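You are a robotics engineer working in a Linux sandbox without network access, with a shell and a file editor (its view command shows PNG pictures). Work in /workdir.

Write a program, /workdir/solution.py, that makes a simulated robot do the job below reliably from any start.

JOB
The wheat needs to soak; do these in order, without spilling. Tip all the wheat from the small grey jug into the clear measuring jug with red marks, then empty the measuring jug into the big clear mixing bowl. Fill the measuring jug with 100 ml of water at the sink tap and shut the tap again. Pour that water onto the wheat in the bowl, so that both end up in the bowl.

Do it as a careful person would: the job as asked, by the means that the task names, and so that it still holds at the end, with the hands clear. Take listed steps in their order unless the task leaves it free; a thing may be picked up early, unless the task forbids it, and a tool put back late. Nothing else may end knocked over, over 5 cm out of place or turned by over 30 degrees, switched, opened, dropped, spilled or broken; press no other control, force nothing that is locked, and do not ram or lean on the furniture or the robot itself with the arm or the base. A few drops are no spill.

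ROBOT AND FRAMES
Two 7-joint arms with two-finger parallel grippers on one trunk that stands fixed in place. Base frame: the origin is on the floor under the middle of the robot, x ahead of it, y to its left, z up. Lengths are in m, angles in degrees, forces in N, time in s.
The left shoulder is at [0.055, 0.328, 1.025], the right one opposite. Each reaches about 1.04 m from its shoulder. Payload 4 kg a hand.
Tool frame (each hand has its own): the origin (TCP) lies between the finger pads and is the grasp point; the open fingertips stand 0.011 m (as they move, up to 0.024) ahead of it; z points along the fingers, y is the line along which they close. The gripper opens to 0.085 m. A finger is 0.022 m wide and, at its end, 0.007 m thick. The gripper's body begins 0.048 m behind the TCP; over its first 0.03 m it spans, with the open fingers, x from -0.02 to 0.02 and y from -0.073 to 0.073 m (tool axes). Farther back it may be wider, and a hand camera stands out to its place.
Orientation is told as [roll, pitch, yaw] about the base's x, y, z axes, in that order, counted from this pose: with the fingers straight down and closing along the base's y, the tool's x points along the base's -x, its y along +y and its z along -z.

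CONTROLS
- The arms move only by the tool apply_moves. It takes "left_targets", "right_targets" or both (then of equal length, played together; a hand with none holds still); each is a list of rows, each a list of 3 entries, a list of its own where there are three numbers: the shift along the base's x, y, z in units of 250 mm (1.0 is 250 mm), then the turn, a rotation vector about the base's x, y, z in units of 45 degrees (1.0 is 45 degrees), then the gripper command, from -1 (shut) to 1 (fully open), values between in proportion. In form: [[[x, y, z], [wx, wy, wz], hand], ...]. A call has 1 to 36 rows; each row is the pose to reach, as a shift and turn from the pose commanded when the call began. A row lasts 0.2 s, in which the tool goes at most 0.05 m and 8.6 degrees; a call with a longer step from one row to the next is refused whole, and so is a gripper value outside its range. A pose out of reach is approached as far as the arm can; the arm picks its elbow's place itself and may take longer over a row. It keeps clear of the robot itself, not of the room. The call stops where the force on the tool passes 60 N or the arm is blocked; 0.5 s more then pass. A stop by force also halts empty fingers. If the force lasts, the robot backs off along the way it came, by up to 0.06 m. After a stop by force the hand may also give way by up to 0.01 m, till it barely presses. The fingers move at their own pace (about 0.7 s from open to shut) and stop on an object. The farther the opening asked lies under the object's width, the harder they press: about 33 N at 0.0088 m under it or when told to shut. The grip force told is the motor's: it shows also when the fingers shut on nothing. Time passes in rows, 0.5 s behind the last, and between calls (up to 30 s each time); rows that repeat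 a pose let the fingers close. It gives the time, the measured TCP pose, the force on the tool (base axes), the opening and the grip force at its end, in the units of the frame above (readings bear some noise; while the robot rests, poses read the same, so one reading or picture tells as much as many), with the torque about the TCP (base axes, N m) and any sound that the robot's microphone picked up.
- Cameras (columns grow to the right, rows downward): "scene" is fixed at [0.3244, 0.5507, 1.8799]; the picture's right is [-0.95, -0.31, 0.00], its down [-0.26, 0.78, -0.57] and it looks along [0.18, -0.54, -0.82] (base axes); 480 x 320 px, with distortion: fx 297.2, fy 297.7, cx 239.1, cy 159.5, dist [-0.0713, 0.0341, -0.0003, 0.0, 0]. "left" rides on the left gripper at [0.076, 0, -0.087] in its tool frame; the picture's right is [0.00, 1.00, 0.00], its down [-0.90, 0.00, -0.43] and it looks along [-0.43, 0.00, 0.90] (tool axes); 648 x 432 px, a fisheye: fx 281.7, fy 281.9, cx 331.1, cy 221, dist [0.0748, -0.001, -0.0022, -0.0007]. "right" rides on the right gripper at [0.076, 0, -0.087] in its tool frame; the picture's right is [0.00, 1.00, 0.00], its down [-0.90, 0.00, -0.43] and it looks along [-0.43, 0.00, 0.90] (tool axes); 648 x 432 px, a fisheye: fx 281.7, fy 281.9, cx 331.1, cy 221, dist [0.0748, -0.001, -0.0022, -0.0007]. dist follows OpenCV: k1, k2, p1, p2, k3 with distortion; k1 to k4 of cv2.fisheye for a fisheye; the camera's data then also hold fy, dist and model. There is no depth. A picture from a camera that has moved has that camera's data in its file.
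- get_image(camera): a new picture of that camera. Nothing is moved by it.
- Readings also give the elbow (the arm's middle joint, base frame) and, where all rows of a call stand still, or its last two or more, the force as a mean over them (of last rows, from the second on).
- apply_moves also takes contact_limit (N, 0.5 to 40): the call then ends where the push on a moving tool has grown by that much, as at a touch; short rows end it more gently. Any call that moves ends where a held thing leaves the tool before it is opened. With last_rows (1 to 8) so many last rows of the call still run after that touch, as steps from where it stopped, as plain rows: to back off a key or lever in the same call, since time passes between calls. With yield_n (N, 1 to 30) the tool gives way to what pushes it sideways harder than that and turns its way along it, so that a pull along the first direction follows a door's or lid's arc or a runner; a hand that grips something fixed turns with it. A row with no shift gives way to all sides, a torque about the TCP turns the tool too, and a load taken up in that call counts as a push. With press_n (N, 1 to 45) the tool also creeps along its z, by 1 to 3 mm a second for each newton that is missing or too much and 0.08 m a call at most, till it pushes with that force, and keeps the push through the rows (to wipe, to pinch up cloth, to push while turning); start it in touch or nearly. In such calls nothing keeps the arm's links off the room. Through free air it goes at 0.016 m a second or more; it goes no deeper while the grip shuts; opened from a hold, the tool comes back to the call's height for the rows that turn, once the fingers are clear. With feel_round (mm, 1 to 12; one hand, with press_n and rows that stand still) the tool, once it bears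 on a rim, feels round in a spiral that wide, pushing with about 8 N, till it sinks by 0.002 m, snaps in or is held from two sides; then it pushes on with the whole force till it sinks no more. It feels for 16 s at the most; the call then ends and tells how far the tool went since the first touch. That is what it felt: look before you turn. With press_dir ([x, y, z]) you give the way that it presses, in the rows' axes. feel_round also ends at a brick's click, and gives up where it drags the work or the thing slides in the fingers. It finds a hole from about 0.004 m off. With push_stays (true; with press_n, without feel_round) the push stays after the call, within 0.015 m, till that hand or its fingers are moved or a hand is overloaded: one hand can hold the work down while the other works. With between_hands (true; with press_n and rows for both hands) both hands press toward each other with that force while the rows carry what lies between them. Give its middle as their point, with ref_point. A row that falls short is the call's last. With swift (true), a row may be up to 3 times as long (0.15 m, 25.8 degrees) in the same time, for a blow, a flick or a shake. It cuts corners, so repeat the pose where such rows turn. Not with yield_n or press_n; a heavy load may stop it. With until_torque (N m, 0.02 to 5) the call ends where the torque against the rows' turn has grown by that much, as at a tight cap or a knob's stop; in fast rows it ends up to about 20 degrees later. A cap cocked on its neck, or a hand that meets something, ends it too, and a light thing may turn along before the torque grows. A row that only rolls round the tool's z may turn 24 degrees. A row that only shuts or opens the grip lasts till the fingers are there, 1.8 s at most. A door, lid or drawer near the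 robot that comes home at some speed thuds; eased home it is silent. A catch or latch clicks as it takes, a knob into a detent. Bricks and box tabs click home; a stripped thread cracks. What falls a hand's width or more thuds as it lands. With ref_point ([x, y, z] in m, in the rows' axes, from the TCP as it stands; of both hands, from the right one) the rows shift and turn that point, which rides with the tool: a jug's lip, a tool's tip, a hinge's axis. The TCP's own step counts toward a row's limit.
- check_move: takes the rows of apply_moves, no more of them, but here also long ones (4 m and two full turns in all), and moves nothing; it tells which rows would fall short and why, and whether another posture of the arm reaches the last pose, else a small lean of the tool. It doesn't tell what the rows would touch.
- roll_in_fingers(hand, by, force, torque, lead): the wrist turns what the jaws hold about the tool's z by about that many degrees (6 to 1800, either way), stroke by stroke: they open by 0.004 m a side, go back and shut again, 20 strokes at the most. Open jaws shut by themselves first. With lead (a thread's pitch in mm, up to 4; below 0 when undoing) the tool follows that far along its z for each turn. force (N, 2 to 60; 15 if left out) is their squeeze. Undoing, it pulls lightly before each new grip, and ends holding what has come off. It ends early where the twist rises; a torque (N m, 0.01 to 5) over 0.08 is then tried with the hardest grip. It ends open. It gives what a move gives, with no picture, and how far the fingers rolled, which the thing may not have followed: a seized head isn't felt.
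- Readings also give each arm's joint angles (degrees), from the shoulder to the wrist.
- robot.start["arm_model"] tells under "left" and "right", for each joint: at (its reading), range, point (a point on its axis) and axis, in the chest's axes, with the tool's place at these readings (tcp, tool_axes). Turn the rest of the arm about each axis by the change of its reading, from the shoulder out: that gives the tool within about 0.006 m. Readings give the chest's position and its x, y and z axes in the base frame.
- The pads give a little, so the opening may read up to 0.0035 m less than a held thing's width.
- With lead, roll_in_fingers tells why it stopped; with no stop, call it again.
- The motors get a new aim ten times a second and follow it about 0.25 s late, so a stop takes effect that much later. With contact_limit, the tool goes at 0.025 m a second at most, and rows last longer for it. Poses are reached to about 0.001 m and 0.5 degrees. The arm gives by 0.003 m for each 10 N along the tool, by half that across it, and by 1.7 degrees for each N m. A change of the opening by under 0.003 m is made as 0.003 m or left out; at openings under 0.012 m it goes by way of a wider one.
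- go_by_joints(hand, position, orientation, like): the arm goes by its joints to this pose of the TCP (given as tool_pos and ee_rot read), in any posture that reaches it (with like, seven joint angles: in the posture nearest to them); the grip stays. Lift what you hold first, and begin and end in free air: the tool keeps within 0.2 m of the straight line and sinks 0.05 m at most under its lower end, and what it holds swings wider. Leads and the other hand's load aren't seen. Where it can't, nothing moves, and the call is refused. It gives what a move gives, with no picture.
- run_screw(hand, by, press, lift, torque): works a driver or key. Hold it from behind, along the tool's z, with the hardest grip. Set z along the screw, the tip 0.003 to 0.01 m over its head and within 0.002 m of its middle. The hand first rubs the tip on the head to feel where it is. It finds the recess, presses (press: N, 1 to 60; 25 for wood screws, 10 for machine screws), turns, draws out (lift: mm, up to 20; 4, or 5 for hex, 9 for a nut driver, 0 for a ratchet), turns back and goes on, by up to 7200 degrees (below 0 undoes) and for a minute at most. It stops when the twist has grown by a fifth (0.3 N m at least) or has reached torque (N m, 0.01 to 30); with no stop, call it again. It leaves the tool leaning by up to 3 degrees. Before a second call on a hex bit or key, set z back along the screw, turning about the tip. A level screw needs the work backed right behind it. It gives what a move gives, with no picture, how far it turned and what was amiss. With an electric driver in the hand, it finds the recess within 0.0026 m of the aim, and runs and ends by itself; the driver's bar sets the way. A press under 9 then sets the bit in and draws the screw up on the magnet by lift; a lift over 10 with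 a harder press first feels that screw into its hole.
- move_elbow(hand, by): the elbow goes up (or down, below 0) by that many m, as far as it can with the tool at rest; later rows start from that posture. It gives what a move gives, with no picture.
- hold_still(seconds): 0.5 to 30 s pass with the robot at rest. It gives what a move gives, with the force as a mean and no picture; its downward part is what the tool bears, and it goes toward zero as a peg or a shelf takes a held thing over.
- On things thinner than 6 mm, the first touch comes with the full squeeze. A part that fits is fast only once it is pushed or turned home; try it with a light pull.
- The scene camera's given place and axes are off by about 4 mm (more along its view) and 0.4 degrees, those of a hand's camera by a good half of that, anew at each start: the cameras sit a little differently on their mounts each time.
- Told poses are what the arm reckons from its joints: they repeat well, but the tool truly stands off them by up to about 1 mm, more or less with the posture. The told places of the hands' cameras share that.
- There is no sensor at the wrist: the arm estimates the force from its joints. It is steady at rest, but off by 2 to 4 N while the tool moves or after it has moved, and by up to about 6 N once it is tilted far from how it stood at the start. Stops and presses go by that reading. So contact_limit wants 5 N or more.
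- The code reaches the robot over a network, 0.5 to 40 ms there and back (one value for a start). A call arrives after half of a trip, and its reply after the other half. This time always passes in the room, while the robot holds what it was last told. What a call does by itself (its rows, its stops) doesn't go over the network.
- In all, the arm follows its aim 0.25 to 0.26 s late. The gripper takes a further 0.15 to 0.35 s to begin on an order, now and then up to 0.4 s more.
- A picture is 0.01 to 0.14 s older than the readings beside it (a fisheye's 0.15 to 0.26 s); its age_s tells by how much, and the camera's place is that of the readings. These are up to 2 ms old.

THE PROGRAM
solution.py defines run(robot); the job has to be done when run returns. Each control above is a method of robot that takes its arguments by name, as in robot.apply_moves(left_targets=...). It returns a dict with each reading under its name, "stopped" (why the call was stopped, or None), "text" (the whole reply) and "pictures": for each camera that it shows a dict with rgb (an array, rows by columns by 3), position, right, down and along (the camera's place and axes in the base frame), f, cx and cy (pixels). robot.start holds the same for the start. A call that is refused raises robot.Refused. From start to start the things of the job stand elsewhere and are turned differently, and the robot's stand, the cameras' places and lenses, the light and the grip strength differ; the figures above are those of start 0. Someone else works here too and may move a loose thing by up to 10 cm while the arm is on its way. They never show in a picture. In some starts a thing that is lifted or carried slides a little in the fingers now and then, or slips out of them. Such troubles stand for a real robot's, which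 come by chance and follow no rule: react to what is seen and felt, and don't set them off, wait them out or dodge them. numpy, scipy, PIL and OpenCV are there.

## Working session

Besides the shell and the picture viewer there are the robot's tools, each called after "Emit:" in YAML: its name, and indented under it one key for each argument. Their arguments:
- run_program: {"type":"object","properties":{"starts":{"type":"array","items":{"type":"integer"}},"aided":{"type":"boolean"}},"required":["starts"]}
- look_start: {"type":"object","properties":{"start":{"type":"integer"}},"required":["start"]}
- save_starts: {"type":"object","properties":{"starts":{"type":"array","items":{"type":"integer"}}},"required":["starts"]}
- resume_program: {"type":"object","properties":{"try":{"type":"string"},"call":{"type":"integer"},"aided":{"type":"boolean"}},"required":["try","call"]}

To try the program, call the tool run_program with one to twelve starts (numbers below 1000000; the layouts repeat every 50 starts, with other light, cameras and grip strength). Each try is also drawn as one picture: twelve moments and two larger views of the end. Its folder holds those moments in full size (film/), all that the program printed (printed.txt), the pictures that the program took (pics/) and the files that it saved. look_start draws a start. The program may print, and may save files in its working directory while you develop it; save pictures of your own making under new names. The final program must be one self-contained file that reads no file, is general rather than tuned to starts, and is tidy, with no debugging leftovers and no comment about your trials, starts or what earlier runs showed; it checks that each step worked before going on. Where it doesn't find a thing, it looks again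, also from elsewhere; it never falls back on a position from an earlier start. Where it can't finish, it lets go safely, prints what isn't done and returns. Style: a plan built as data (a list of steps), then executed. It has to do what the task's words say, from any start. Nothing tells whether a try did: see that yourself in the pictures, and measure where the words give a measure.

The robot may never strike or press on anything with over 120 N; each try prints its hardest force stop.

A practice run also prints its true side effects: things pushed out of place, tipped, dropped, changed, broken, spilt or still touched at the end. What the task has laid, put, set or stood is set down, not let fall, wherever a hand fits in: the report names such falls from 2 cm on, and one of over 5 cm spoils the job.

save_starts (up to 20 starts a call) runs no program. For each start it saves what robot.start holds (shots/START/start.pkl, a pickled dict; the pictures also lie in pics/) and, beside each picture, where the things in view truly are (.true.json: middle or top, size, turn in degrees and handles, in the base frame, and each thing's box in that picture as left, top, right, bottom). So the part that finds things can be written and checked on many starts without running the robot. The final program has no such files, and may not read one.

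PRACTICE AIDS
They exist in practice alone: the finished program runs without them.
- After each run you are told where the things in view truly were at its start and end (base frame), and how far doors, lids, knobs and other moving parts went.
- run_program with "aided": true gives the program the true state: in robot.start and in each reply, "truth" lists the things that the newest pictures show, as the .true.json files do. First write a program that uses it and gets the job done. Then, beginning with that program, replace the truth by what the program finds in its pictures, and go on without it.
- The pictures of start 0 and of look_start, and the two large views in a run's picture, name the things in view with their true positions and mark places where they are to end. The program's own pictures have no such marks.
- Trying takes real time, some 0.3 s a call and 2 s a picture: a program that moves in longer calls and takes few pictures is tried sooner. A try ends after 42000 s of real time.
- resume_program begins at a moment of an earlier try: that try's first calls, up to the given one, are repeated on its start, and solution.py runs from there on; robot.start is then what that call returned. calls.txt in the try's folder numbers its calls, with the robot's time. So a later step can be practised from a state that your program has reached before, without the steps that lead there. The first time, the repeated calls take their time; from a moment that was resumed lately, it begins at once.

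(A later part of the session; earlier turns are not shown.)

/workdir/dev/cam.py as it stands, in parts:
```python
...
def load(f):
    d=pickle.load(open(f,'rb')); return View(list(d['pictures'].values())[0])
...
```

View /tmp/a.png

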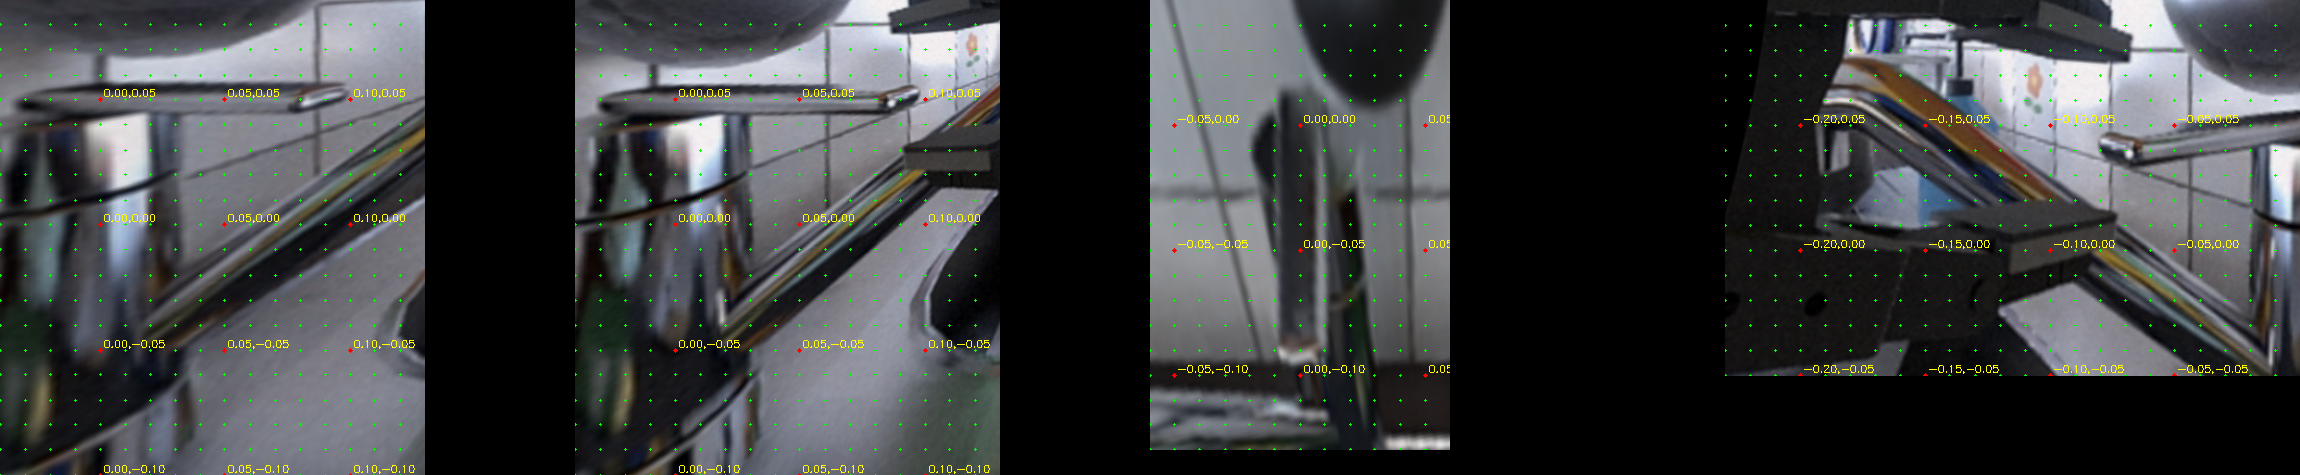

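```bash
cd /workdir; ls dev runs; cat dev/p1_geometry.py dev/p2_room.py
```

```text
dev:
base.py
cam.py
dbg.py
exp_common.py
exp_pour.py
explore.py
held.py
kin.py
mont.py
p1_geometry.py
p2_room.py
p3_arm.py
show.py
tools_truth.py

runs:
004_start0
005_start3
006_start0
007_start0
007_start1
007_start2
007_start4
008_start4
import cv2
import numpy as np
from scipy.spatial.transform import Rotation

X, Y, Z = np.eye(3)
FINGERS_DOWN = np.diag([-1.0, 1.0, -1.0])
COUNTER = 0.903


class Trouble(Exception):
    """A step cannot be done."""


# ---------------------------------------------------------------- geometry

def unit(v):
    v = np.asarray(v, float)
    return v / np.linalg.norm(v, axis=-1, keepdims=True)


def bearing(degrees):
    a = np.radians(degrees)
    return np.stack([np.cos(a), np.sin(a), 0 * a], -1)


def wrap(degrees):
    return (degrees + 180.0) % 360.0 - 180.0


def spin(axis, degrees):
    return Rotation.from_rotvec(unit(axis) * np.radians(degrees)).as_matrix()


def pose(position=(0, 0, 0), rotation=np.eye(3)):
    T = np.eye(4)
    T[:3, :3], T[:3, 3] = rotation, position
    return T


def place(T, points):
    return np.asarray(points, float) @ T[:3, :3].T + T[:3, 3]


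def shifted(T, by):
    return pose(by) @ T


def backed(T, distance):
    return T @ pose(-distance * Z)


def turned(T, point, axis, degrees):
    return pose(point, spin(axis, degrees)) @ pose(-np.asarray(point)) @ T


def standing(x, y, yaw):
    return pose((x, y, COUNTER), spin(Z, yaw))


def yaw_of(T):
    return np.degrees(np.arctan2(T[1, 0], T[0, 0]))


def pointing(heading, dip, roll=0.0):
    """Tool axes for fingers along a heading, dipped; with no roll the camera is on top."""
    return spin(Z, heading) @ spin(Y, dip) @ spin(X, roll) @ np.column_stack([Z, -Y, X])


def gap(A, B):
    """Distance and angle between two poses."""
    turn = Rotation.from_matrix(B[:3, :3] @ A[:3, :3].T).magnitude()
    return np.linalg.norm(B[:3, 3] - A[:3, 3]), np.degrees(turn)


def between(A, B, share):
    turn = Rotation.from_matrix(B[:3, :3] @ A[:3, :3].T).as_rotvec()
    return pose(A[:3, 3] + share * (B[:3, 3] - A[:3, 3]), Rotation.from_rotvec(share * turn).as_matrix() @ A[:3, :3])


def resample(path, step, angle, ease=False):
    """Poses along a path, behind its first, at most a step and an angle apart."""
    lengths = [max(d / step, a / angle, 1e-6) for d, a in (gap(A, B) for A, B in zip(path, path[1:]))]
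    marks = np.concatenate([[0], np.cumsum(lengths)])
    count = int(np.ceil(marks[-1])) + (3 if ease else 0)
    pace = np.ones(max(count, 1))
    if ease:
        pace = np.minimum(1, np.minimum(np.arange(1, count + 1), np.arange(count, 0, -1)) / 4)
    out = []
    for s in np.cumsum(pace) / pace.sum() * marks[-1]:
        i = min(np.searchsorted(marks, s), len(lengths)) - 1
        out.append(between(path[i], path[i + 1], min(1.0, (s - marks[i]) / lengths[i])))
    return out


# ---------------------------------------------------------------- the kitchen
# Fixed fittings, measured from the front right corner of the sink's steel top.

LEVER_PIVOT = np.array([0.43, 0.20, 1.03])
LEVER_END = np.array([0.345, 0.20, 1.056])
OUTLET = np.array([0.26, 0.312, 1.033])
BOXES = [  # lower and upper corners
    ((-0.10, -1.00, 0.00), (0.60, 2.00, 0.905)),   # counter
    ((0.12, -0.25, 1.48), (0.60, 2.00, 2.50)),     # wall cupboard
    ((0.30, -1.00, 1.38), (0.60, -0.25, 2.50)),    # wall shelf
    ((0.40, -1.00, 0.90), (0.60, 0.12, 1.50)),     # what hangs and stands at the wall
    ((0.44, 0.12, 0.90), (0.60, 0.40, 1.50)),
    ((0.36, 0.40, 0.90), (0.60, 2.00, 1.50)),
    ((0.12, 0.64, 0.90), (0.60, 2.00, 1.12)),      # draining board
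    ((0.00, -0.90, 0.80), (0.27, -0.58, 1.07)),    # toaster
    ((-1.50, -1.50, 0.00), (0.60, -0.90, 2.50)),   # door
    ((-0.34, -0.90, 1.00), (-0.15, -0.82, 1.08)),  # its handle
]
POSTS = [  # x, y, radius, foot, top
    (0.312, -0.35, 0.085, 0.90, 1.15),   # kettle
    (0.200, -0.38, 0.035, 0.90, 1.11),   # its handle
    (0.260, 0.312, 0.020, 1.03, 1.077),  # the tap's spout
    (0.300, 0.284, 0.015, 1.01, 1.07),
    (0.420, 0.200, 0.025, 0.90, 1.05),   # the tap's column
]
OWN_BOXES = [((-0.20, -0.45, 0.60), (0.18, 0.45, 0.76))]
OWN_POSTS = [(-0.10, 0.0, 0.06, 0.0, 1.9), (0.0, 0.0, 0.13, 1.68, 1.95)]


class Obstacles:
    """Boxes, upright cylinders and balls in the base frame."""

    def __init__(self, corner, posts=(), balls=()):
        at = np.append(corner, 0)
        self.boxes = np.array([np.array(b) + at for b in BOXES] + OWN_BOXES)
        self.posts = np.array([np.add(p, [*corner, 0, 0, 0]) for p in POSTS] + OWN_POSTS + list(posts))
        self.balls = np.reshape(balls, (-1, 4))

    def distance(self, points):
        p = points[..., None, :].astype(np.float32)
        out = np.maximum(self.boxes[:, 0] - p, p - self.boxes[:, 1])
        best = (np.linalg.norm(np.maximum(out, 0), axis=-1) + np.minimum(out.max(-1), 0)).min(-1)
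        across = np.linalg.norm(p[..., :2] - self.posts[:, :2], axis=-1) - self.posts[:, 2]
        along = np.maximum(self.posts[:, 3] - p[..., 2], p[..., 2] - self.posts[:, 4])
        to_posts = np.hypot(np.maximum(across, 0), np.maximum(along, 0)) + np.minimum(np.maximum(across, along), 0)
        best = np.minimum(best, to_posts.min(-1))
        if len(self.balls):
            best = np.minimum(best, (np.linalg.norm(p - self.balls[:, :3], axis=-1) - self.balls[:, 3]).min(-1))
        return best
```

```bash
cd /workdir; cat dev/p3_arm.py dev/dbg.py dev/exp_common.py dev/exp_pour.py
```

```text
# ---------------------------------------------------------------- the arms

HAND_BALLS = np.array([  # tool frame: x, y, z, radius
    (0, 0.025, -0.005, 0.016), (0, -0.025, -0.005, 0.016),
    (0, 0.048, -0.06, 0.027), (0, -0.048, -0.06, 0.027),
    (0, 0, -0.10, 0.043), (0, 0, -0.15, 0.043), (0, 0, -0.20, 0.045), (0, 0, -0.255, 0.048),
    (0.08, 0, -0.095, 0.022), (0.058, 0.025, -0.15, 0.03), (0.058, -0.025, -0.15, 0.03)])
LINK_RADIUS = 0.06


class Chain:
    """Kinematics of one arm, for many postures at once; angles in radians."""

    def __init__(self, model, chest):
        self.zero, self.limits = np.radians(model['at']), np.radians(model['range'])
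        self.points, self.axes = np.array(model['point']) + chest, unit(model['axis'])
        self.tool = pose(np.array(model['tcp']) + chest, np.array(model['tool_axes']).T)
        self.cross = np.array([np.cross(np.eye(3), a) for a in self.axes])

    def forward(self, q):
        T = np.tile(np.eye(4), (len(q), 1, 1))
        points, axes = np.zeros((2, len(q), 7, 3))
        for j, K in enumerate(self.cross):
            R = T[:, :3, :3]
            points[:, j], axes[:, j] = R @ self.points[j] + T[:, :3, 3], R @ self.axes[j]
            d = (q[:, j] - self.zero[j])[:, None, None]
            T[:, :3, :3] = R @ (np.eye(3) + np.sin(d) * K + (1 - np.cos(d)) * (K @ K))
            T[:, :3, 3] = points[:, j] - T[:, :3, :3] @ self.points[j]
        return T @ self.tool, points, axes

    def solve(self, q, goal, rounds):
        """Least-motion steps toward a tool pose; gives the postures and what they miss by."""
        for done in range(rounds + 1):
            T, points, axes = self.forward(q)
            turn = Rotation.from_matrix(goal[:3, :3] @ T[:, :3, :3].transpose(0, 2, 1)).as_rotvec()
            error = np.concatenate([goal[:3, 3] - T[:, :3, 3], 0.3 * turn], 1)
            if done == rounds or np.abs(error).max() < 3e-4:
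                return q, np.linalg.norm(error, axis=1)
            J = np.concatenate([np.cross(axes, T[:, None, :3, 3] - points), 0.3 * axes], 2)
            step = (J @ np.linalg.solve(J.transpose(0, 2, 1) @ J + 4e-4 * np.eye(6), error[..., None]))[..., 0]
            step /= np.maximum(1, np.abs(step).max(1, keepdims=True) / 0.4)
            q = np.clip(q + step, self.limits[:, 0], self.limits[:, 1])

    def postures(self, goal):
        """Distinct postures that put the tool at a pose."""
        q = np.random.default_rng(0).uniform(*self.limits.T, (160, 7)) * [0.5, 0.6, 0.5, 0.9, 0.8, 0.8, 0.8]
        q, miss = self.solve(q, goal, 30)
        q = q[miss < 1e-3]
        return q[np.unique(np.round(q / 0.3), axis=0, return_index=True)[1]]

    def balls(self, q, extra=()):
        """Centres and radii of balls that cover the arm from its upper half to the fingers."""
        T, points, _ = self.forward(q)
        shoulder, elbow, wrist = points[:, 1], points[:, 3], points[:, 5]
        links = [shoulder + s * (elbow - shoulder) for s in (0.5, 0.75, 1)]
        links += [elbow + s * (wrist - elbow) for s in (0.25, 0.5, 0.75, 1)]
        carried = np.vstack([HAND_BALLS, np.reshape(extra, (-1, 4))])
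        hand = carried[:, :3] @ T[:, :3, :3].transpose(0, 2, 1) + T[:, None, :3, 3]
        return np.concatenate([np.stack(links, 1), hand], 1), np.append([LINK_RADIUS] * len(links), carried[:, 3])

    def room(self, q, obstacles, extra=()):
        """Least clearance of each posture; the links have to keep more than the hand."""
        centres, radii = self.balls(q, extra)
        free = obstacles.distance(centres) - radii
        free[:, :7] -= 0.02
        own = np.linalg.norm(centres[:, 6:, :2] - self.points[0, :2], axis=-1) - 0.06
        own = np.hypot(np.maximum(own, 0), np.maximum(centres[:, 6:, 2] - 1.09, 0)) - radii[6:]
        return np.minimum(free.min(1), own.min(1))

    def merit(self, q, path, obstacles):
        """How well each posture goes on along a path: clear, within the limits and without swinging."""
        slack, room = np.full((2, len(q)), np.inf)
        miss, swing = np.zeros((2, len(q)))
        for goal in [path[0]] + resample(path, 0.04, 10):
            before = q
            q, off = self.solve(q, goal, 4)
            miss, swing = np.maximum(miss, off), np.maximum(swing, np.abs(q - before).max(1))
            margin = np.minimum(q - self.limits[:, 0], self.limits[:, 1] - q) * [1, 1.5, 1, 3, 1, 3, 1]
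            slack, room = np.minimum(slack, margin.min(1)), np.minimum(room, self.room(q, obstacles))
        score = np.minimum(slack, 0.6) + 10 * np.minimum(room, 0.04) - np.maximum(swing - 0.2, 0)
        return np.where((miss < 0.003) & (room > 0) & (slack > 0.04), score, -np.inf)

    def route(self, start, end, obstacles, extra=()):
        """Postures by way of which the joints go from one posture to another in free air."""
        floor = min(0.03, self.room(np.array([start, end]), obstacles, extra).min() - 0.003)

        def clear(a, b):
            return self.room(np.linspace(a, b, 6 + int(np.abs(b - a).max() / 0.07)), obstacles, extra).min() > floor

        if clear(start, end):
            return [end]
        rng = np.random.default_rng(1)
        vias = (start + end) / 2 + rng.normal(size=(600, 7)) * rng.uniform(0.1, 0.9, (600, 1))
        vias = np.clip(vias, self.limits[:, 0] + 0.1, self.limits[:, 1] - 0.1)
        vias = vias[self.room(vias, obstacles, extra) > 0.04]
        for via in sorted(vias, key=lambda v: np.linalg.norm(v - start) + np.linalg.norm(v - end)):
            if clear(start, via) and clear(via, end):
                return [via, end]
        return None


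class Arm:
    """One arm with its hand, and what was last told and read."""

    def __init__(self, robot, side, readings):
        self.robot, self.side, self.readings = robot, side, readings
        self.chain = Chain(robot.start['arm_model'][side], np.array(robot.start['chest position']))
        self.aim, self.grip = self.at, 1.0

    def read(self, name):
        return np.array(self.readings[f'{self.side}_{name}'])

    @property
    def at(self):
        return pose(self.read('tool_pos'), Rotation.from_euler('xyz', self.read('ee_rot'), True).as_matrix() @ FINGERS_DOWN)

    @property
    def joints(self):
        return np.radians(self.read('joint angles'))

    def play(self, poses, **options):
        """One call of rows; tells whether the tool got to the last of them."""
        rows = [[((T[:3, 3] - self.aim[:3, 3]) / 0.25).tolist(),
                 (Rotation.from_matrix(T[:3, :3] @ self.aim[:3, :3].T).as_rotvec() / (np.pi / 4)).tolist(),
                 self.grip] for T in poses]
        self.readings.update(self.robot.apply_moves(**{f'{self.side}_targets': rows}, **options))
        distance, angle = gap(self.at, poses[-1])
        arrived = not self.readings['stopped'] and distance < 0.008 and angle < 3
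        self.aim = poses[-1] if arrived else self.at
        return arrived

    def follow(self, *path, step=0.03, angle=6.0):
        poses = resample([self.aim, *path], step, angle, ease=True)
        for part in np.array_split(poses, -(-len(poses) // 24)):
            if not self.play(part):
                raise Trouble(f'the {self.side} arm did not get where it was sent ({self.readings["stopped"]})')

        self.grip = float(np.clip(2 * opening / 0.085 - 1, -1, 1))
        self.play([self.aim] * 5)

    def best(self, paths, obstacles):
        """The index of the path that is followed best, and the posture to begin it in."""
        found = []
        for index, path in enumerate(paths):
            q = np.vstack([self.chain.postures(path[0]), self.chain.solve(self.joints[None], path[0], 30)[0]])
            score = self.chain.merit(q, path, obstacles) - 0.04 * np.linalg.norm(q - self.joints, axis=1)
            score -= 0.08 * np.abs(q[:, 2]) + 0.05 * np.abs(q[:, 4])
            found.append((score.max(), index, q[score.argmax()]))
        score, index, q = max(found, key=lambda f: f[0])
        if not np.isfinite(score):
            raise Trouble(f'the {self.side} arm has no clear way')
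        return index, q

    def swing(self, q, obstacles, extra=()):
        """Go by the joints to a posture, in stretches short enough to keep to the checked route."""
        route = self.chain.route(self.joints, q, obstacles, extra)
        if route is None:
            raise Trouble(f'the {self.side} arm has no clear route')
        for end in route:
            for via in np.linspace(self.joints, end, 2 + int(np.abs(end - self.joints).max() / 1.2))[1:]:
                T = self.chain.forward(via[None])[0][0]
                angles = Rotation.from_matrix(T[:3, :3] @ FINGERS_DOWN).as_euler('xyz', True)
                self.readings.update(self.robot.go_by_joints(
                    hand=self.side, position=T[:3, 3].tolist(), orientation=angles.tolist(), like=np.degrees(via).tolist()))
                self.aim = self.at if self.readings['stopped'] else T
                if self.readings['stopped']:
                    raise Trouble(f'the {self.side} arm was stopped ({self.readings["stopped"]})')

    def begin(self, paths, obstacles):
        """Go to the head of the best of some paths, in a posture that suits all of it."""
        index, q = self.best(paths, obstacles)
        self.swing(q, obstacles)
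        self.follow(paths[index][0])
        return index


import pickle
class Spy:
    """dev only: logs calls, saves pictures"""
    def __init__(s,r): s.r=r; s.start=r.start; s.Refused=r.Refused; s.log=[]; s.last=dict(r.start); s.n=0
    def __getattr__(s,name):
        f=getattr(s.r,name)
        def call(**kw):
            out=f(**kw); s.n+=1
            if name!='get_image' and name!='check_move':
                keep={k:v for k,v in out.items() if k not in('pictures','truth','text')}
                s.log.append((s.n,name,kw,{k:v for k,v in s.last.items() if k.startswith(('left_','right_'))},keep)); s.last.update(keep)
                extra=[l for l in out['text'].split('\n') if not l.startswith(('t:','left_','right_','chest','left joints','right joints'))]
                if extra: print(f'  [{s.n} t={out["t"]}]',' | '.join(extra)[:400])
            return out
        return call
    def snap(s,cam,name):
        o=s.get_image(camera=cam); o['readings']={k:v for k,v in s.last.items() if k.startswith(('left_','right_','t'))}; pickle.dump(o,open(name+'.pkl','wb')); return o
    def dump(s): pickle.dump((s.start.get('arm_model'),s.log),open('log.pkl','wb'))
CUP=dict(off=0.0155,bar=np.array([0.072,0,0.041]),lip=np.array([-0.046,0,0.076]),r=0.0345,h=0.076,
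  tops=[pose([0,0,0.045],pointing(180,90,f)) for f in (0,180)],open=0.085)
JUG=dict(off=0.0185,bar=np.array([0.099,0,0.095]),lip=np.array([-0.068,0,0.145]),r=0.06,h=0.145,
  tops=[pose(spin(Z,s)@[0.058,0,0.13],spin(Z,s)@spin(Y,4)@pointing(90,90,f)) for s in (90,-90) for f in (0,180)],open=0.04)
def truth_of(T,name,v):
    t=[t for t in T if t['name']==name][0]; c=np.array(t['centre'])-v['off']*bearing(t['yaw']); return standing(c[0],c[1],t['yaw'])
def hook(v,side,dip=18): return backed(pose(v['bar'],pointing(side,dip)),0.004)
def pour_path(v,H,target,rim,toward,reach,tilts,inset,lowest=0.015):
    u=bearing(toward); R=spin(Z,toward+180); out=[]
    for t in tilts:
        a=np.radians(t); h=lowest+(min(v['h']*np.cos(a),(reach-inset)/max(np.tan(a),1e-3)) if t<90 else 0)+0.015*np.sin(a)*np.clip((120-t)/40,0,1)+0.01*(t<60)
        Rt=spin(np.cross(Z,u),t)@R
        out.append(pose(np.array([*target,rim+h])-inset*u-Rt@v['lip'],Rt)@H)
    return out
def post(T,v): return (T[0,3],T[1,3],v['r']+0.003,COUNTER,COUNTER+v['h'])
def others(arm):
    c,r=arm.chain.balls(arm.joints[None]); return np.column_stack([c[0],r])
def show(a,tag): print(tag,'t',a.readings['t'],'q',a.read('joint angles'),'w',a.read('gripper_width'),a.read('gripper_force'),'F',a.read('ft_force'),a.read('torque'))
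def run(robot):
    np.set_printoptions(precision=3,suppress=True,linewidth=200)
    robot=Spy(robot)
    try: job(robot)
    finally: robot.dump(); print('\n'*3000)
def job(robot):
    rd=dict(robot.start); L,R=Arm(robot,'left',rd),Arm(robot,'right',rd)
    T=robot.start['truth']; P={'wheat cup':truth_of(T,'wheat cup',CUP),'measuring jug':truth_of(T,'measuring jug',JUG)}; V={'wheat cup':CUP,'measuring jug':JUG}; cup,jug=P
    bowl=np.array([t for t in T if t['name']=='weighing bowl'][0]['centre'][:2]); corner=bowl-[0.29,-0.11]; K=np.append(corner,0)
    def obs(arm,*skip):
        posts=[(*bowl,0.115,0.9,1.061)]+[post(P[n],V[n]) for n in P if n not in skip]
        return Obstacles(corner,posts,others(L if arm is R else R))
    def see(a,name,tag): P[name]=truth_of(robot.snap(a.side,tag)['truth'],name,V[name])
    for a,s in ((L,1),(R,-1)):
        a.follow(shifted(a.aim,[0,0,0.08]))
        a.begin([[pose((0.42,s*0.33,1.25),pointing(0,55))]*2],obs(a))
    def turn_thing(name,to):
        opts=[]; at=P[name]; v=V[name]
        for H in v['tops']:
            for d in (0,360,-360):
                by=wrap(yaw_of(to)-yaw_of(at))+d
                if abs(by)>230: continue
                mid=[standing(*(at[:2,3]+s*(to[:2,3]-at[:2,3])),yaw_of(at)+s*by)@H for s in np.linspace(0,1,13)]
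                opts.append([shifted(mid[0],0.07*Z),mid[0]]+[shifted(m,0.015*Z) for m in mid]+[mid[-1],shifted(mid[-1],0.07*Z)])
        i,q=R.best(opts,obs(R,name)); R.swing(q,obs(R)); p=opts[i]; R.follow(p[0]); show(R,'hover')
        R.set_grip(v['open']); R.follow(p[1],step=0.015); R.set_grip(0)
        R.follow(p[2],step=0.01); R.follow(*p[3:-2]); R.follow(p[-2],step=0.005); show(R,'down'); R.set_grip(v['open']); R.follow(p[-1]); see(R,name,name[:3]+'_set')
    turn_thing(jug,standing(*(corner+[0.0,-0.15]),30))
    turn_thing(cup,standing(*(corner+[0.0,-0.33]),-30))
    R.follow(shifted(R.aim,0.08*Z))
    Hj=hook(JUG,-90); gj=P[jug]@Hj
    bp=pour_path(JUG,Hj,bowl,1.061,-115,0.115,range(0,141,10),0.02)
    pj=[shifted(backed(gj,0.07),0.08*Z),backed(gj,0.07),gj,shifted(gj,0.2*Z)]+bp
    _,q=L.best([pj],obs(L,jug)); print(np.degrees(q)); L.swing(q,obs(L)); L.follow(pj[0]); robot.snap('left','jug_side0'); L.follow(pj[1]); robot.snap('left','jug_side1'); show(L,'left pre')
    L.set_grip(0.035); L.follow(pj[2],step=0.015); robot.snap('left','jug_side1b'); L.set_grip(0); show(L,'jug gripped'); robot.snap('left','jug_side2')
    H=hook(CUP,90); g=P[cup]@H
    opts=[[shifted(backed(g,0.06),0.08*Z),backed(g,0.06),g,shifted(g,0.18*Z)]+pour_path(CUP,H,P[jug][:2,3],COUNTER+0.145,toward,0.06,range(0,151,10),0.012,0.005) for toward in (135,150,170)]
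    i,q=R.best(opts,obs(R,cup,jug)); print('pour side',i,np.degrees(q)); R.swing(q,obs(R)); p=opts[i]
    R.follow(p[0],p[1]); robot.snap('right','cup_side1'); R.set_grip(0.035); R.follow(p[2],step=0.015); robot.snap('right','cup_side1b'); R.set_grip(0); show(R,'cup gripped'); robot.snap('right','cup_side2')
    R.follow(p[3],p[4]); show(R,'cup up'); robot.snap('right','cup_side3')
    for k,(a,b) in enumerate(((5,13),(13,15),(15,17),(17,20))):
        R.follow(*p[a:b],angle=4); show(R,f'tilt {(b-5)*10}'); robot.snap('left',f'pourL{k}'); robot.snap('right',f'pourR{k}')
    R.follow(*p[18:2:-1]); robot.snap('right','cup_side4'); R.follow(shifted(p[2],0.01*Z)); R.follow(p[2],step=0.005); show(R,'cup down'); R.set_grip(0.035); R.follow(p[1],p[0])
    R.begin([[pose((0.5,-0.3,1.27),pointing(35,35))]*2],obs(R))
    L.follow(pj[3],pj[4]); show(L,'jug up'); robot.snap('left','jug_side3')
    for k,(a,b) in enumerate(((5,13),(13,15),(15,17),(17,19))):
        L.follow(*pj[a:b],angle=4); show(L,f'tilt {(b-5)*10}'); robot.snap('left',f'bowlL{k}'); robot.snap('right',f'bowlR{k}')
    L.follow(*pj[17:3:-1]); robot.snap('left','jug_side4'); o=robot.snap('right','bowlR9')
    def at(x,y,z,yaw): return pose(K+[x,y,z],spin(Z,yaw))@Hj
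    L.follow(at(0.1,0.15,1.10,80),at(0.14,0.345,1.0,80),at(0.14,0.345,0.855,80)); L.follow(at(0.25,0.32,0.855,80),step=0.015); show(L,'sink'); robot.snap('left','sink')
    opts=[]
    for h in (15,22,30):
        g=backed(pose(K+LEVER_END,pointing(h,10,90)),0.004); opts.append([backed(g,0.15),backed(g,0.06),g])
    i=R.begin(opts,obs(R,jug)); show(R,f'lever {i}'); robot.snap('right','lever0'); R.follow(opts[i][1]); robot.snap('right','lever1'); robot.snap('left','lever1L'); print(robot.n)
```

```bash
cd /workdir; cat dev/cam.py dev/mont.py dev/show.py dev/held.py dev/tools_truth.py; tail -n 30 runs/008_start4/calls.txt
```

```text
import numpy as np, cv2, pickle
class View:
    def __init__(s,pic):
        s.rgb=pic['rgb']; s.eye=np.array(pic['position'],float); s.R=np.array([pic['right'],pic['down'],pic['along']],float)
        s.f=np.array([pic['f'],pic.get('fy',pic['f'])]); s.c=np.array([pic['cx'],pic['cy']]); s.k=np.array(pic['dist'],float); s.fish=pic['model']=='fisheye'
    def project(s,P):
        q=(np.asarray(P,float)-s.eye)@s.R.T; r=np.hypot(q[...,0],q[...,1])+1e-12; k=s.k
        if s.fish:
            t=np.arctan2(r,q[...,2]); t2=t*t; g=t*(1+t2*(k[0]+t2*(k[1]+t2*(k[2]+t2*k[3]))))/r
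        else:
            z=np.maximum(q[...,2],1e-3); r2=(r/z)**2; g=(1+r2*(k[0]+r2*k[1]))/z
        return q[...,:2]*g[...,None]*s.f+s.c
    def rays(s,uv):
        d=(np.asarray(uv,float)-s.c)/s.f; rd=np.linalg.norm(d,axis=-1)+1e-12; t=rd.copy(); k=s.k
        for i in range(12):
            t2=t*t; t=rd/((1+t2*(k[0]+t2*(k[1]+t2*(k[2]+t2*k[3])))) if s.fish else (1+t2*(k[0]+t2*k[1])))
        if not s.fish: t=np.arctan(t)
        return np.concatenate([d*(np.sin(t)/rd)[...,None],np.cos(t)[...,None]],-1)@s.R
    def sample(s,P,img=None,interp=cv2.INTER_LINEAR):
        uv=s.project(P).astype(np.float32); return cv2.remap(s.rgb if img is None else img,uv[...,0],uv[...,1],interp)
def load(f):
    d=pickle.load(open(f,'rb')); return View(list(d['pictures'].values())[0])
def plane(v,o,u,w,ur,wr,res=0.0004,grid=0.01,gain=1.0):
    a=np.arange(ur[0],ur[1],res); b=np.arange(wr[1],wr[0],-res)
    P=np.asarray(o)+a[None,:,None]*np.asarray(u,float)+b[:,None,None]*np.asarray(w,float)
    im=np.clip(v.sample(P,interp=cv2.INTER_CUBIC)[:,:,::-1]*gain,0,255).astype(np.uint8).copy()
    for x in np.arange(np.ceil(ur[0]/grid),ur[1]/grid):
        for y in np.arange(np.ceil(wr[0]/grid),wr[1]/grid):
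            c=(int((x*grid-ur[0])/res),int((wr[1]-y*grid)/res)); big=x%5==0 and y%5==0
            cv2.circle(im,c,2 if big else 1,(0,0,255) if big else (0,255,0),-1)
            if big: cv2.putText(im,f'{x*grid:.2f},{y*grid:.2f}',(c[0]+3,c[1]-3),0,0.35,(0,255,255),1)
    return im
import sys,cv2,numpy as np
def mont(ims,cols,out='/tmp/a.png',scale=1.0):
    ims=[cv2.resize(i,None,fx=scale,fy=scale,interpolation=cv2.INTER_CUBIC if scale>1 else cv2.INTER_AREA) for i in ims]
    h=max(i.shape[0] for i in ims); w=max(i.shape[1] for i in ims)
    ims=[cv2.copyMakeBorder(i,0,h-i.shape[0],0,w-i.shape[1],cv2.BORDER_CONSTANT) for i in ims]
    while len(ims)%cols: ims.append(np.zeros_like(ims[0]))
    cv2.imwrite(out,np.vstack([np.hstack(ims[i:i+cols]) for i in range(0,len(ims),cols)]))
if __name__=='__main__':
    a=sys.argv[1:]; cols=int(a[0]); sc=float(a[1]); rot=a[2]=='r'
    ims=[]
    for f in a[3:]:
        i=cv2.imread(f)
        if rot: i=np.ascontiguousarray(i[::-1,::-1])
        cv2.putText(i,f.split('/')[-1][:-4],(4,14),0,0.5,(0,255,255),1); ims.append(i)
    mont(ims,cols,scale=sc)
import sys; sys.path.insert(0,'/workdir/dev')
from cam import *; from mont import mont
import glob
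run=glob.glob(f'/workdir/runs/{int(sys.argv[1]):03d}_*')[0]; cols=int(sys.argv[2]); sc=float(sys.argv[3]); ims=[]
for n in sys.argv[4:]:
    v=load(f'{run}/{n}.pkl'); i=v.rgb[:,:,::-1].copy()
    if v.R[1,2]>0.3: i=i[::-1,::-1].copy()
    cv2.putText(i,n,(4,20),0,0.7,(0,255,255),2); ims.append(i)
mont(ims,cols,scale=sc)
import sys,glob,pickle,os
run=glob.glob(f'/workdir/runs/{int(sys.argv[1]):03d}_*')[0]
S=sorted([(pickle.load(open(f,'rb')),os.path.basename(f)[:-4]) for f in glob.glob(run+'/*.pkl') if not f.endswith('log.pkl')],key=lambda x:x[0]['readings']['t'])
for d,n in S:
    s=''
    for t in d.get('truth',[]):
        if any(k in t['name'] for k in sys.argv[2:]): s+=f" {t['name'][:6]} {t['centre']} yaw {t.get('yaw')} tilt {t.get('tilt')} {t.get('handles','')} {t.get('now','')}"
    print(n,d['readings']['t'],s)
import json,glob,pickle
def things(s):
    out={}
    for f in glob.glob(f'shots/{s}/pics/*.true.json'):
        for t in json.load(open(f))['things']: out[t['name']]=t
    return out
if __name__=='__main__':
  names=set()
  for s in range(50):
    try: T=things(s); d=pickle.load(open(f'shots/{s}/start.pkl','rb'))
    except Exception as e: continue
    names|=set(T)
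    def f(n):
        t=T.get(n)
        return '-' if t is None else f"{t['centre']} {t.get('size')} {t.get('yaw')}"
    print(s,'cup',f('wheat cup'),'jug',f('measuring jug'),'bowl',f('weighing bowl'),'dial',T.get('dishwasher program dial',{}).get('centre'),T.get('dishwasher start button',{}).get('centre'))
  print(names)
82 157.2 s get_image
83 162.4 s apply_moves
84 162.4 s get_image
85 162.5 s get_image
86 164.8 s apply_moves
87 164.8 s get_image
88 164.8 s get_image
89 166.9 s apply_moves
90 166.9 s get_image
91 167.0 s get_image
92 169.3 s apply_moves
93 169.3 s get_image
94 169.3 s get_image
95 173.0 s apply_moves
96 176.2 s apply_moves
97 176.2 s get_image
98 176.3 s get_image
99 179.9 s apply_moves
100 183.3 s apply_moves
101 186.1 s apply_moves
102 186.1 s get_image
103 188.8 s go_by_joints
104 191.4 s go_by_joints
105 194.5 s go_by_joints
106 197.6 s go_by_joints
107 198.9 s apply_moves
108 198.9 s get_image
109 200.8 s apply_moves
110 200.8 s get_image
111 200.9 s get_image
```

```bash
cd /workdir; python dev/show.py 8 2 1.0 sink lever0 lever1 lever1L; python - <<'E'
import pickle
am,log=pickle.load(open('/workdir/runs/008_start4/log.pkl','rb'))
print(am)
print(log[-1][4])
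d=pickle.load(open('/workdir/runs/008_start4/lever1.pkl','rb'))
for t in d['truth']: print(t)
E
```

```text
{'left': {'at': [-106.37, -14.52, -83.37, 89.83, -14.47, 91.76, -157.23], 'range': [[-175.0, 175.0], [-126.0, 126.0], [-175.0, 175.0], [2.0, 145.0], [-175.0, 175.0], [-117.0, 117.0], [-175.0, 175.0]], 'point': [[0.06, 0.33, -0.1284], [0.0548, 0.3285, 0.0], [0.0636, 0.2761, 0.2037], [0.0809, 0.2198, 0.4057], [0.2755, 0.2946, 0.4108], [0.3732, 0.3354, 0.4142], [0.3734, 0.3352, 0.2467]], 'axis': [[0.0, 0.0, -1.0], [-0.9595, -0.2818, 0.0], [0.0707, -0.2406, 0.968], [-0.3817, 0.8901, 0.2491], [0.9218, 0.3864, 0.0319], [-0.3866, 0.9223, -0.0006], [0.0013, -0.0002, -1.0]], 'slides': [False, False, False, False, False, False, False], 'tcp': [0.3736, 0.3352, 0.1047], 'tool_axes': [[-1.0, 0.0004, -0.0013], [0.0004, 1.0, -0.0002], [0.0013, -0.0002, -1.0]]}, 'right': {'at': [-108.3, -18.77, -79.33, 89.87, -18.53, 93.59, -151.63], 'range': [[-175.0, 175.0], [-126.0, 126.0], [-175.0, 175.0], [2.0, 145.0], [-175.0, 175.0], [-117.0, 117.0], [-175.0, 175.0]], 'point': [[0.06, -0.33, -0.1284], [0.0549, -0.3283, 0.0], [0.0701, -0.262, 0.1992], [0.0943, -0.1925, 0.3964], [0.2804, -0.2861, 0.4072], [0.3735, -0.3362, 0.4137], [0.3735, -0.3358, 0.2463]], 'axis': [[0.0, 0.0, 1.0], [0.9494, -0.3139, 0.0], [-0.101, -0.3055, -0.9468], [0.4679, 0.8253, -0.3162], [-0.8782, 0.4743, -0.0617], [0.4751, 0.8799, 0.0011], [0.0002, -0.0014, 1.0]], 'slides': [False, False, False, False, False, False, False], 'tcp': [0.3735, -0.3356, 0.1042], 'tool_axes': [[-1.0, 0.0, 0.0002], [0.0, 1.0, 0.0014], [-0.0002, 0.0014, -1.0]]}}
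{'stopped': None, 't': 200.8, 'left_tool_pos': [0.7336, 0.4287, 0.9514], 'left_ee_rot': [-0.1, 71.9, 169.8], 'left_ft_force': [-3.6, 2.1, -3.0], 'left_torque': [-0.14, -0.73, 0.07], 'left_gripper_width': 0.0099, 'left_gripper_force': 23.5, 'left_joint angles': [128.3, -50.7, 139.2, 114.6, 28.7, -37.3, 17.4], 'left_elbow': [0.273, 0.5731, 1.295], 'right_tool_pos': [0.757, 0.1864, 1.067], 'right_ee_rot': [-80.2, 0.2, 111.9], 'right_ft_force': [-3.1, -2.1, 0.4], 'right_torque': [-0.18, -0.07, 0.03], 'right_gripper_width': 0.0349, 'right_gripper_force': 0.0, 'right_joint angles': [44.5, 49.3, 0.8, 75.4, -44.3, -31.8, -54.8], 'right_elbow': [0.2919, -0.1101, 1.2992], "right joints allow a turn about the tool's z of": [240.0, -360.0], 'chest position': [0.0002, -0.0001, 1.0246], 'chest axes': [[1.0, 0.0, -0.0001], [0.0, 1.0, 0.0], [0.0001, 0.0, 1.0]]}
{'name': 'wheat cup', 'centre': [0.485, -0.333, 0.941], 'size': [0.123, 0.072, 0.076], 'yaw': -20.0, 'tilt': 0, 'foot_top_z': [0.903, 0.979]}
{'name': 'measuring jug', 'centre': [0.726, 0.349, 0.924], 'size': [0.173, 0.12, 0.145], 'yaw': 78.0, 'tilt': 3, 'foot_top_z': [0.846, 1.002], 'handles': [[0.743, 0.427, 0.935]]}
{'name': 'weighing bowl', 'centre': [0.76, -0.1, 0.996], 'size': [0.23, 0.23, 0.13], 'yaw': -90.0, 'tilt': 0, 'foot_top_z': [0.931, 1.061]}
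{'name': 'kitchen tap spout', 'centre': [0.825, 0.255, 1.009], 'handles': [[0.774, 0.29, 1.032]], 'moves': 'turns', 'axis': [0.0, 0.0, 1.0], 'pivot': [0.89, 0.21, 0.905], 'now': -0.0, 'shut_open': [-15.0, 55.0]}
{'name': 'kitchen tap', 'centre': [0.877, 0.21, 1.041], 'handles': [[0.815, 0.21, 1.056]], 'moves': 'turns', 'axis': [0.0, 1.0, 0.0], 'pivot': [0.9, 0.21, 1.03], 'now': -0.0, 'shut_open': [0.0, 28.0]}
{'name': 'lunch plate', 'centre': [0.68, 0.41, 0.768], 'size': [0.19, 0.181, 0.023], 'yaw': -111.0, 'tilt': 0, 'foot_top_z': [0.756, 0.779]}
{'name': 'sponge', 'centre': [0.875, 0.08, 0.919], 'corners': [[0.927, 0.093, 0.906], [0.843, 0.123, 0.906], [0.823, 0.067, 0.906], [0.907, 0.036, 0.92]], 'top_z': 0.935}
{'name': 'ladle', 'centre': [0.96, 0.185, 1.195], 'size': [0.363, 0.068, 0.031], 'yaw': 0.0, 'tilt': 90, 'foot_top_z': [1.014, 1.377]}
{'name': 'steel sieve', 'centre': [0.951, 0.3, 1.215], 'size': [0.323, 0.164, 0.061], 'yaw': -180.0, 'tilt': 90, 'foot_top_z': [1.054, 1.377]}
{'name': 'soap dispenser', 'centre': [0.89, 0.615, 0.978], 'size': [0.08, 0.08, 0.146], 'yaw': -140.0, 'tilt': 0, 'foot_top_z': [0.905, 1.051]}
{'name': 'soap pump', 'centre': [0.882, 0.624, 1.092], 'handles': [[0.89, 0.615, 1.102]], 'moves': 'slides', 'axis': [0.0, 0.0, -1.0], 'now': -0.0, 'shut_open': [0.0, 0.013]}
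{'name': 'scrubbing pad', 'centre': [0.966, 0.105, 1.262], 'size': [0.16, 0.085, 0.022], 'yaw': 82.0, 'tilt': 90, 'foot_top_z': [1.182, 1.342]}
{'name': 'kitchen scale', 'centre': [0.749, -0.102, 0.917], 'size': [0.184, 0.207, 0.028], 'yaw': -82.0, 'tilt': 0, 'foot_top_z': [0.903, 0.931]}
{'name': 'black jug', 'centre': [0.746, 0.767, 0.975], 'size': [0.194, 0.143, 0.141], 'yaw': -50.0, 'tilt': 0, 'foot_top_z': [0.905, 1.045]}
{'name': 'grey rag', 'centre': [0.873, 0.57, 1.245], 'corners': [[0.891, 0.482, 1.213], [0.884, 0.657, 1.272], [0.863, 0.663, 1.249], [0.864, 0.483, 1.27]], 'top_z': 1.29, 'own_corners': [[0.867, 0.664, 1.208], [0.86, 0.489, 1.211], [0.891, 0.482, 1.213], [0.884, 0.655, 1.212]], 'lies_open': 0.25}
{'name': 'hanging cup', 'centre': [0.935, -0.1, 1.243], 'size': [0.112, 0.113, 0.237], 'yaw': -90.0, 'tilt': 0, 'foot_top_z': [1.124, 1.362]}
```

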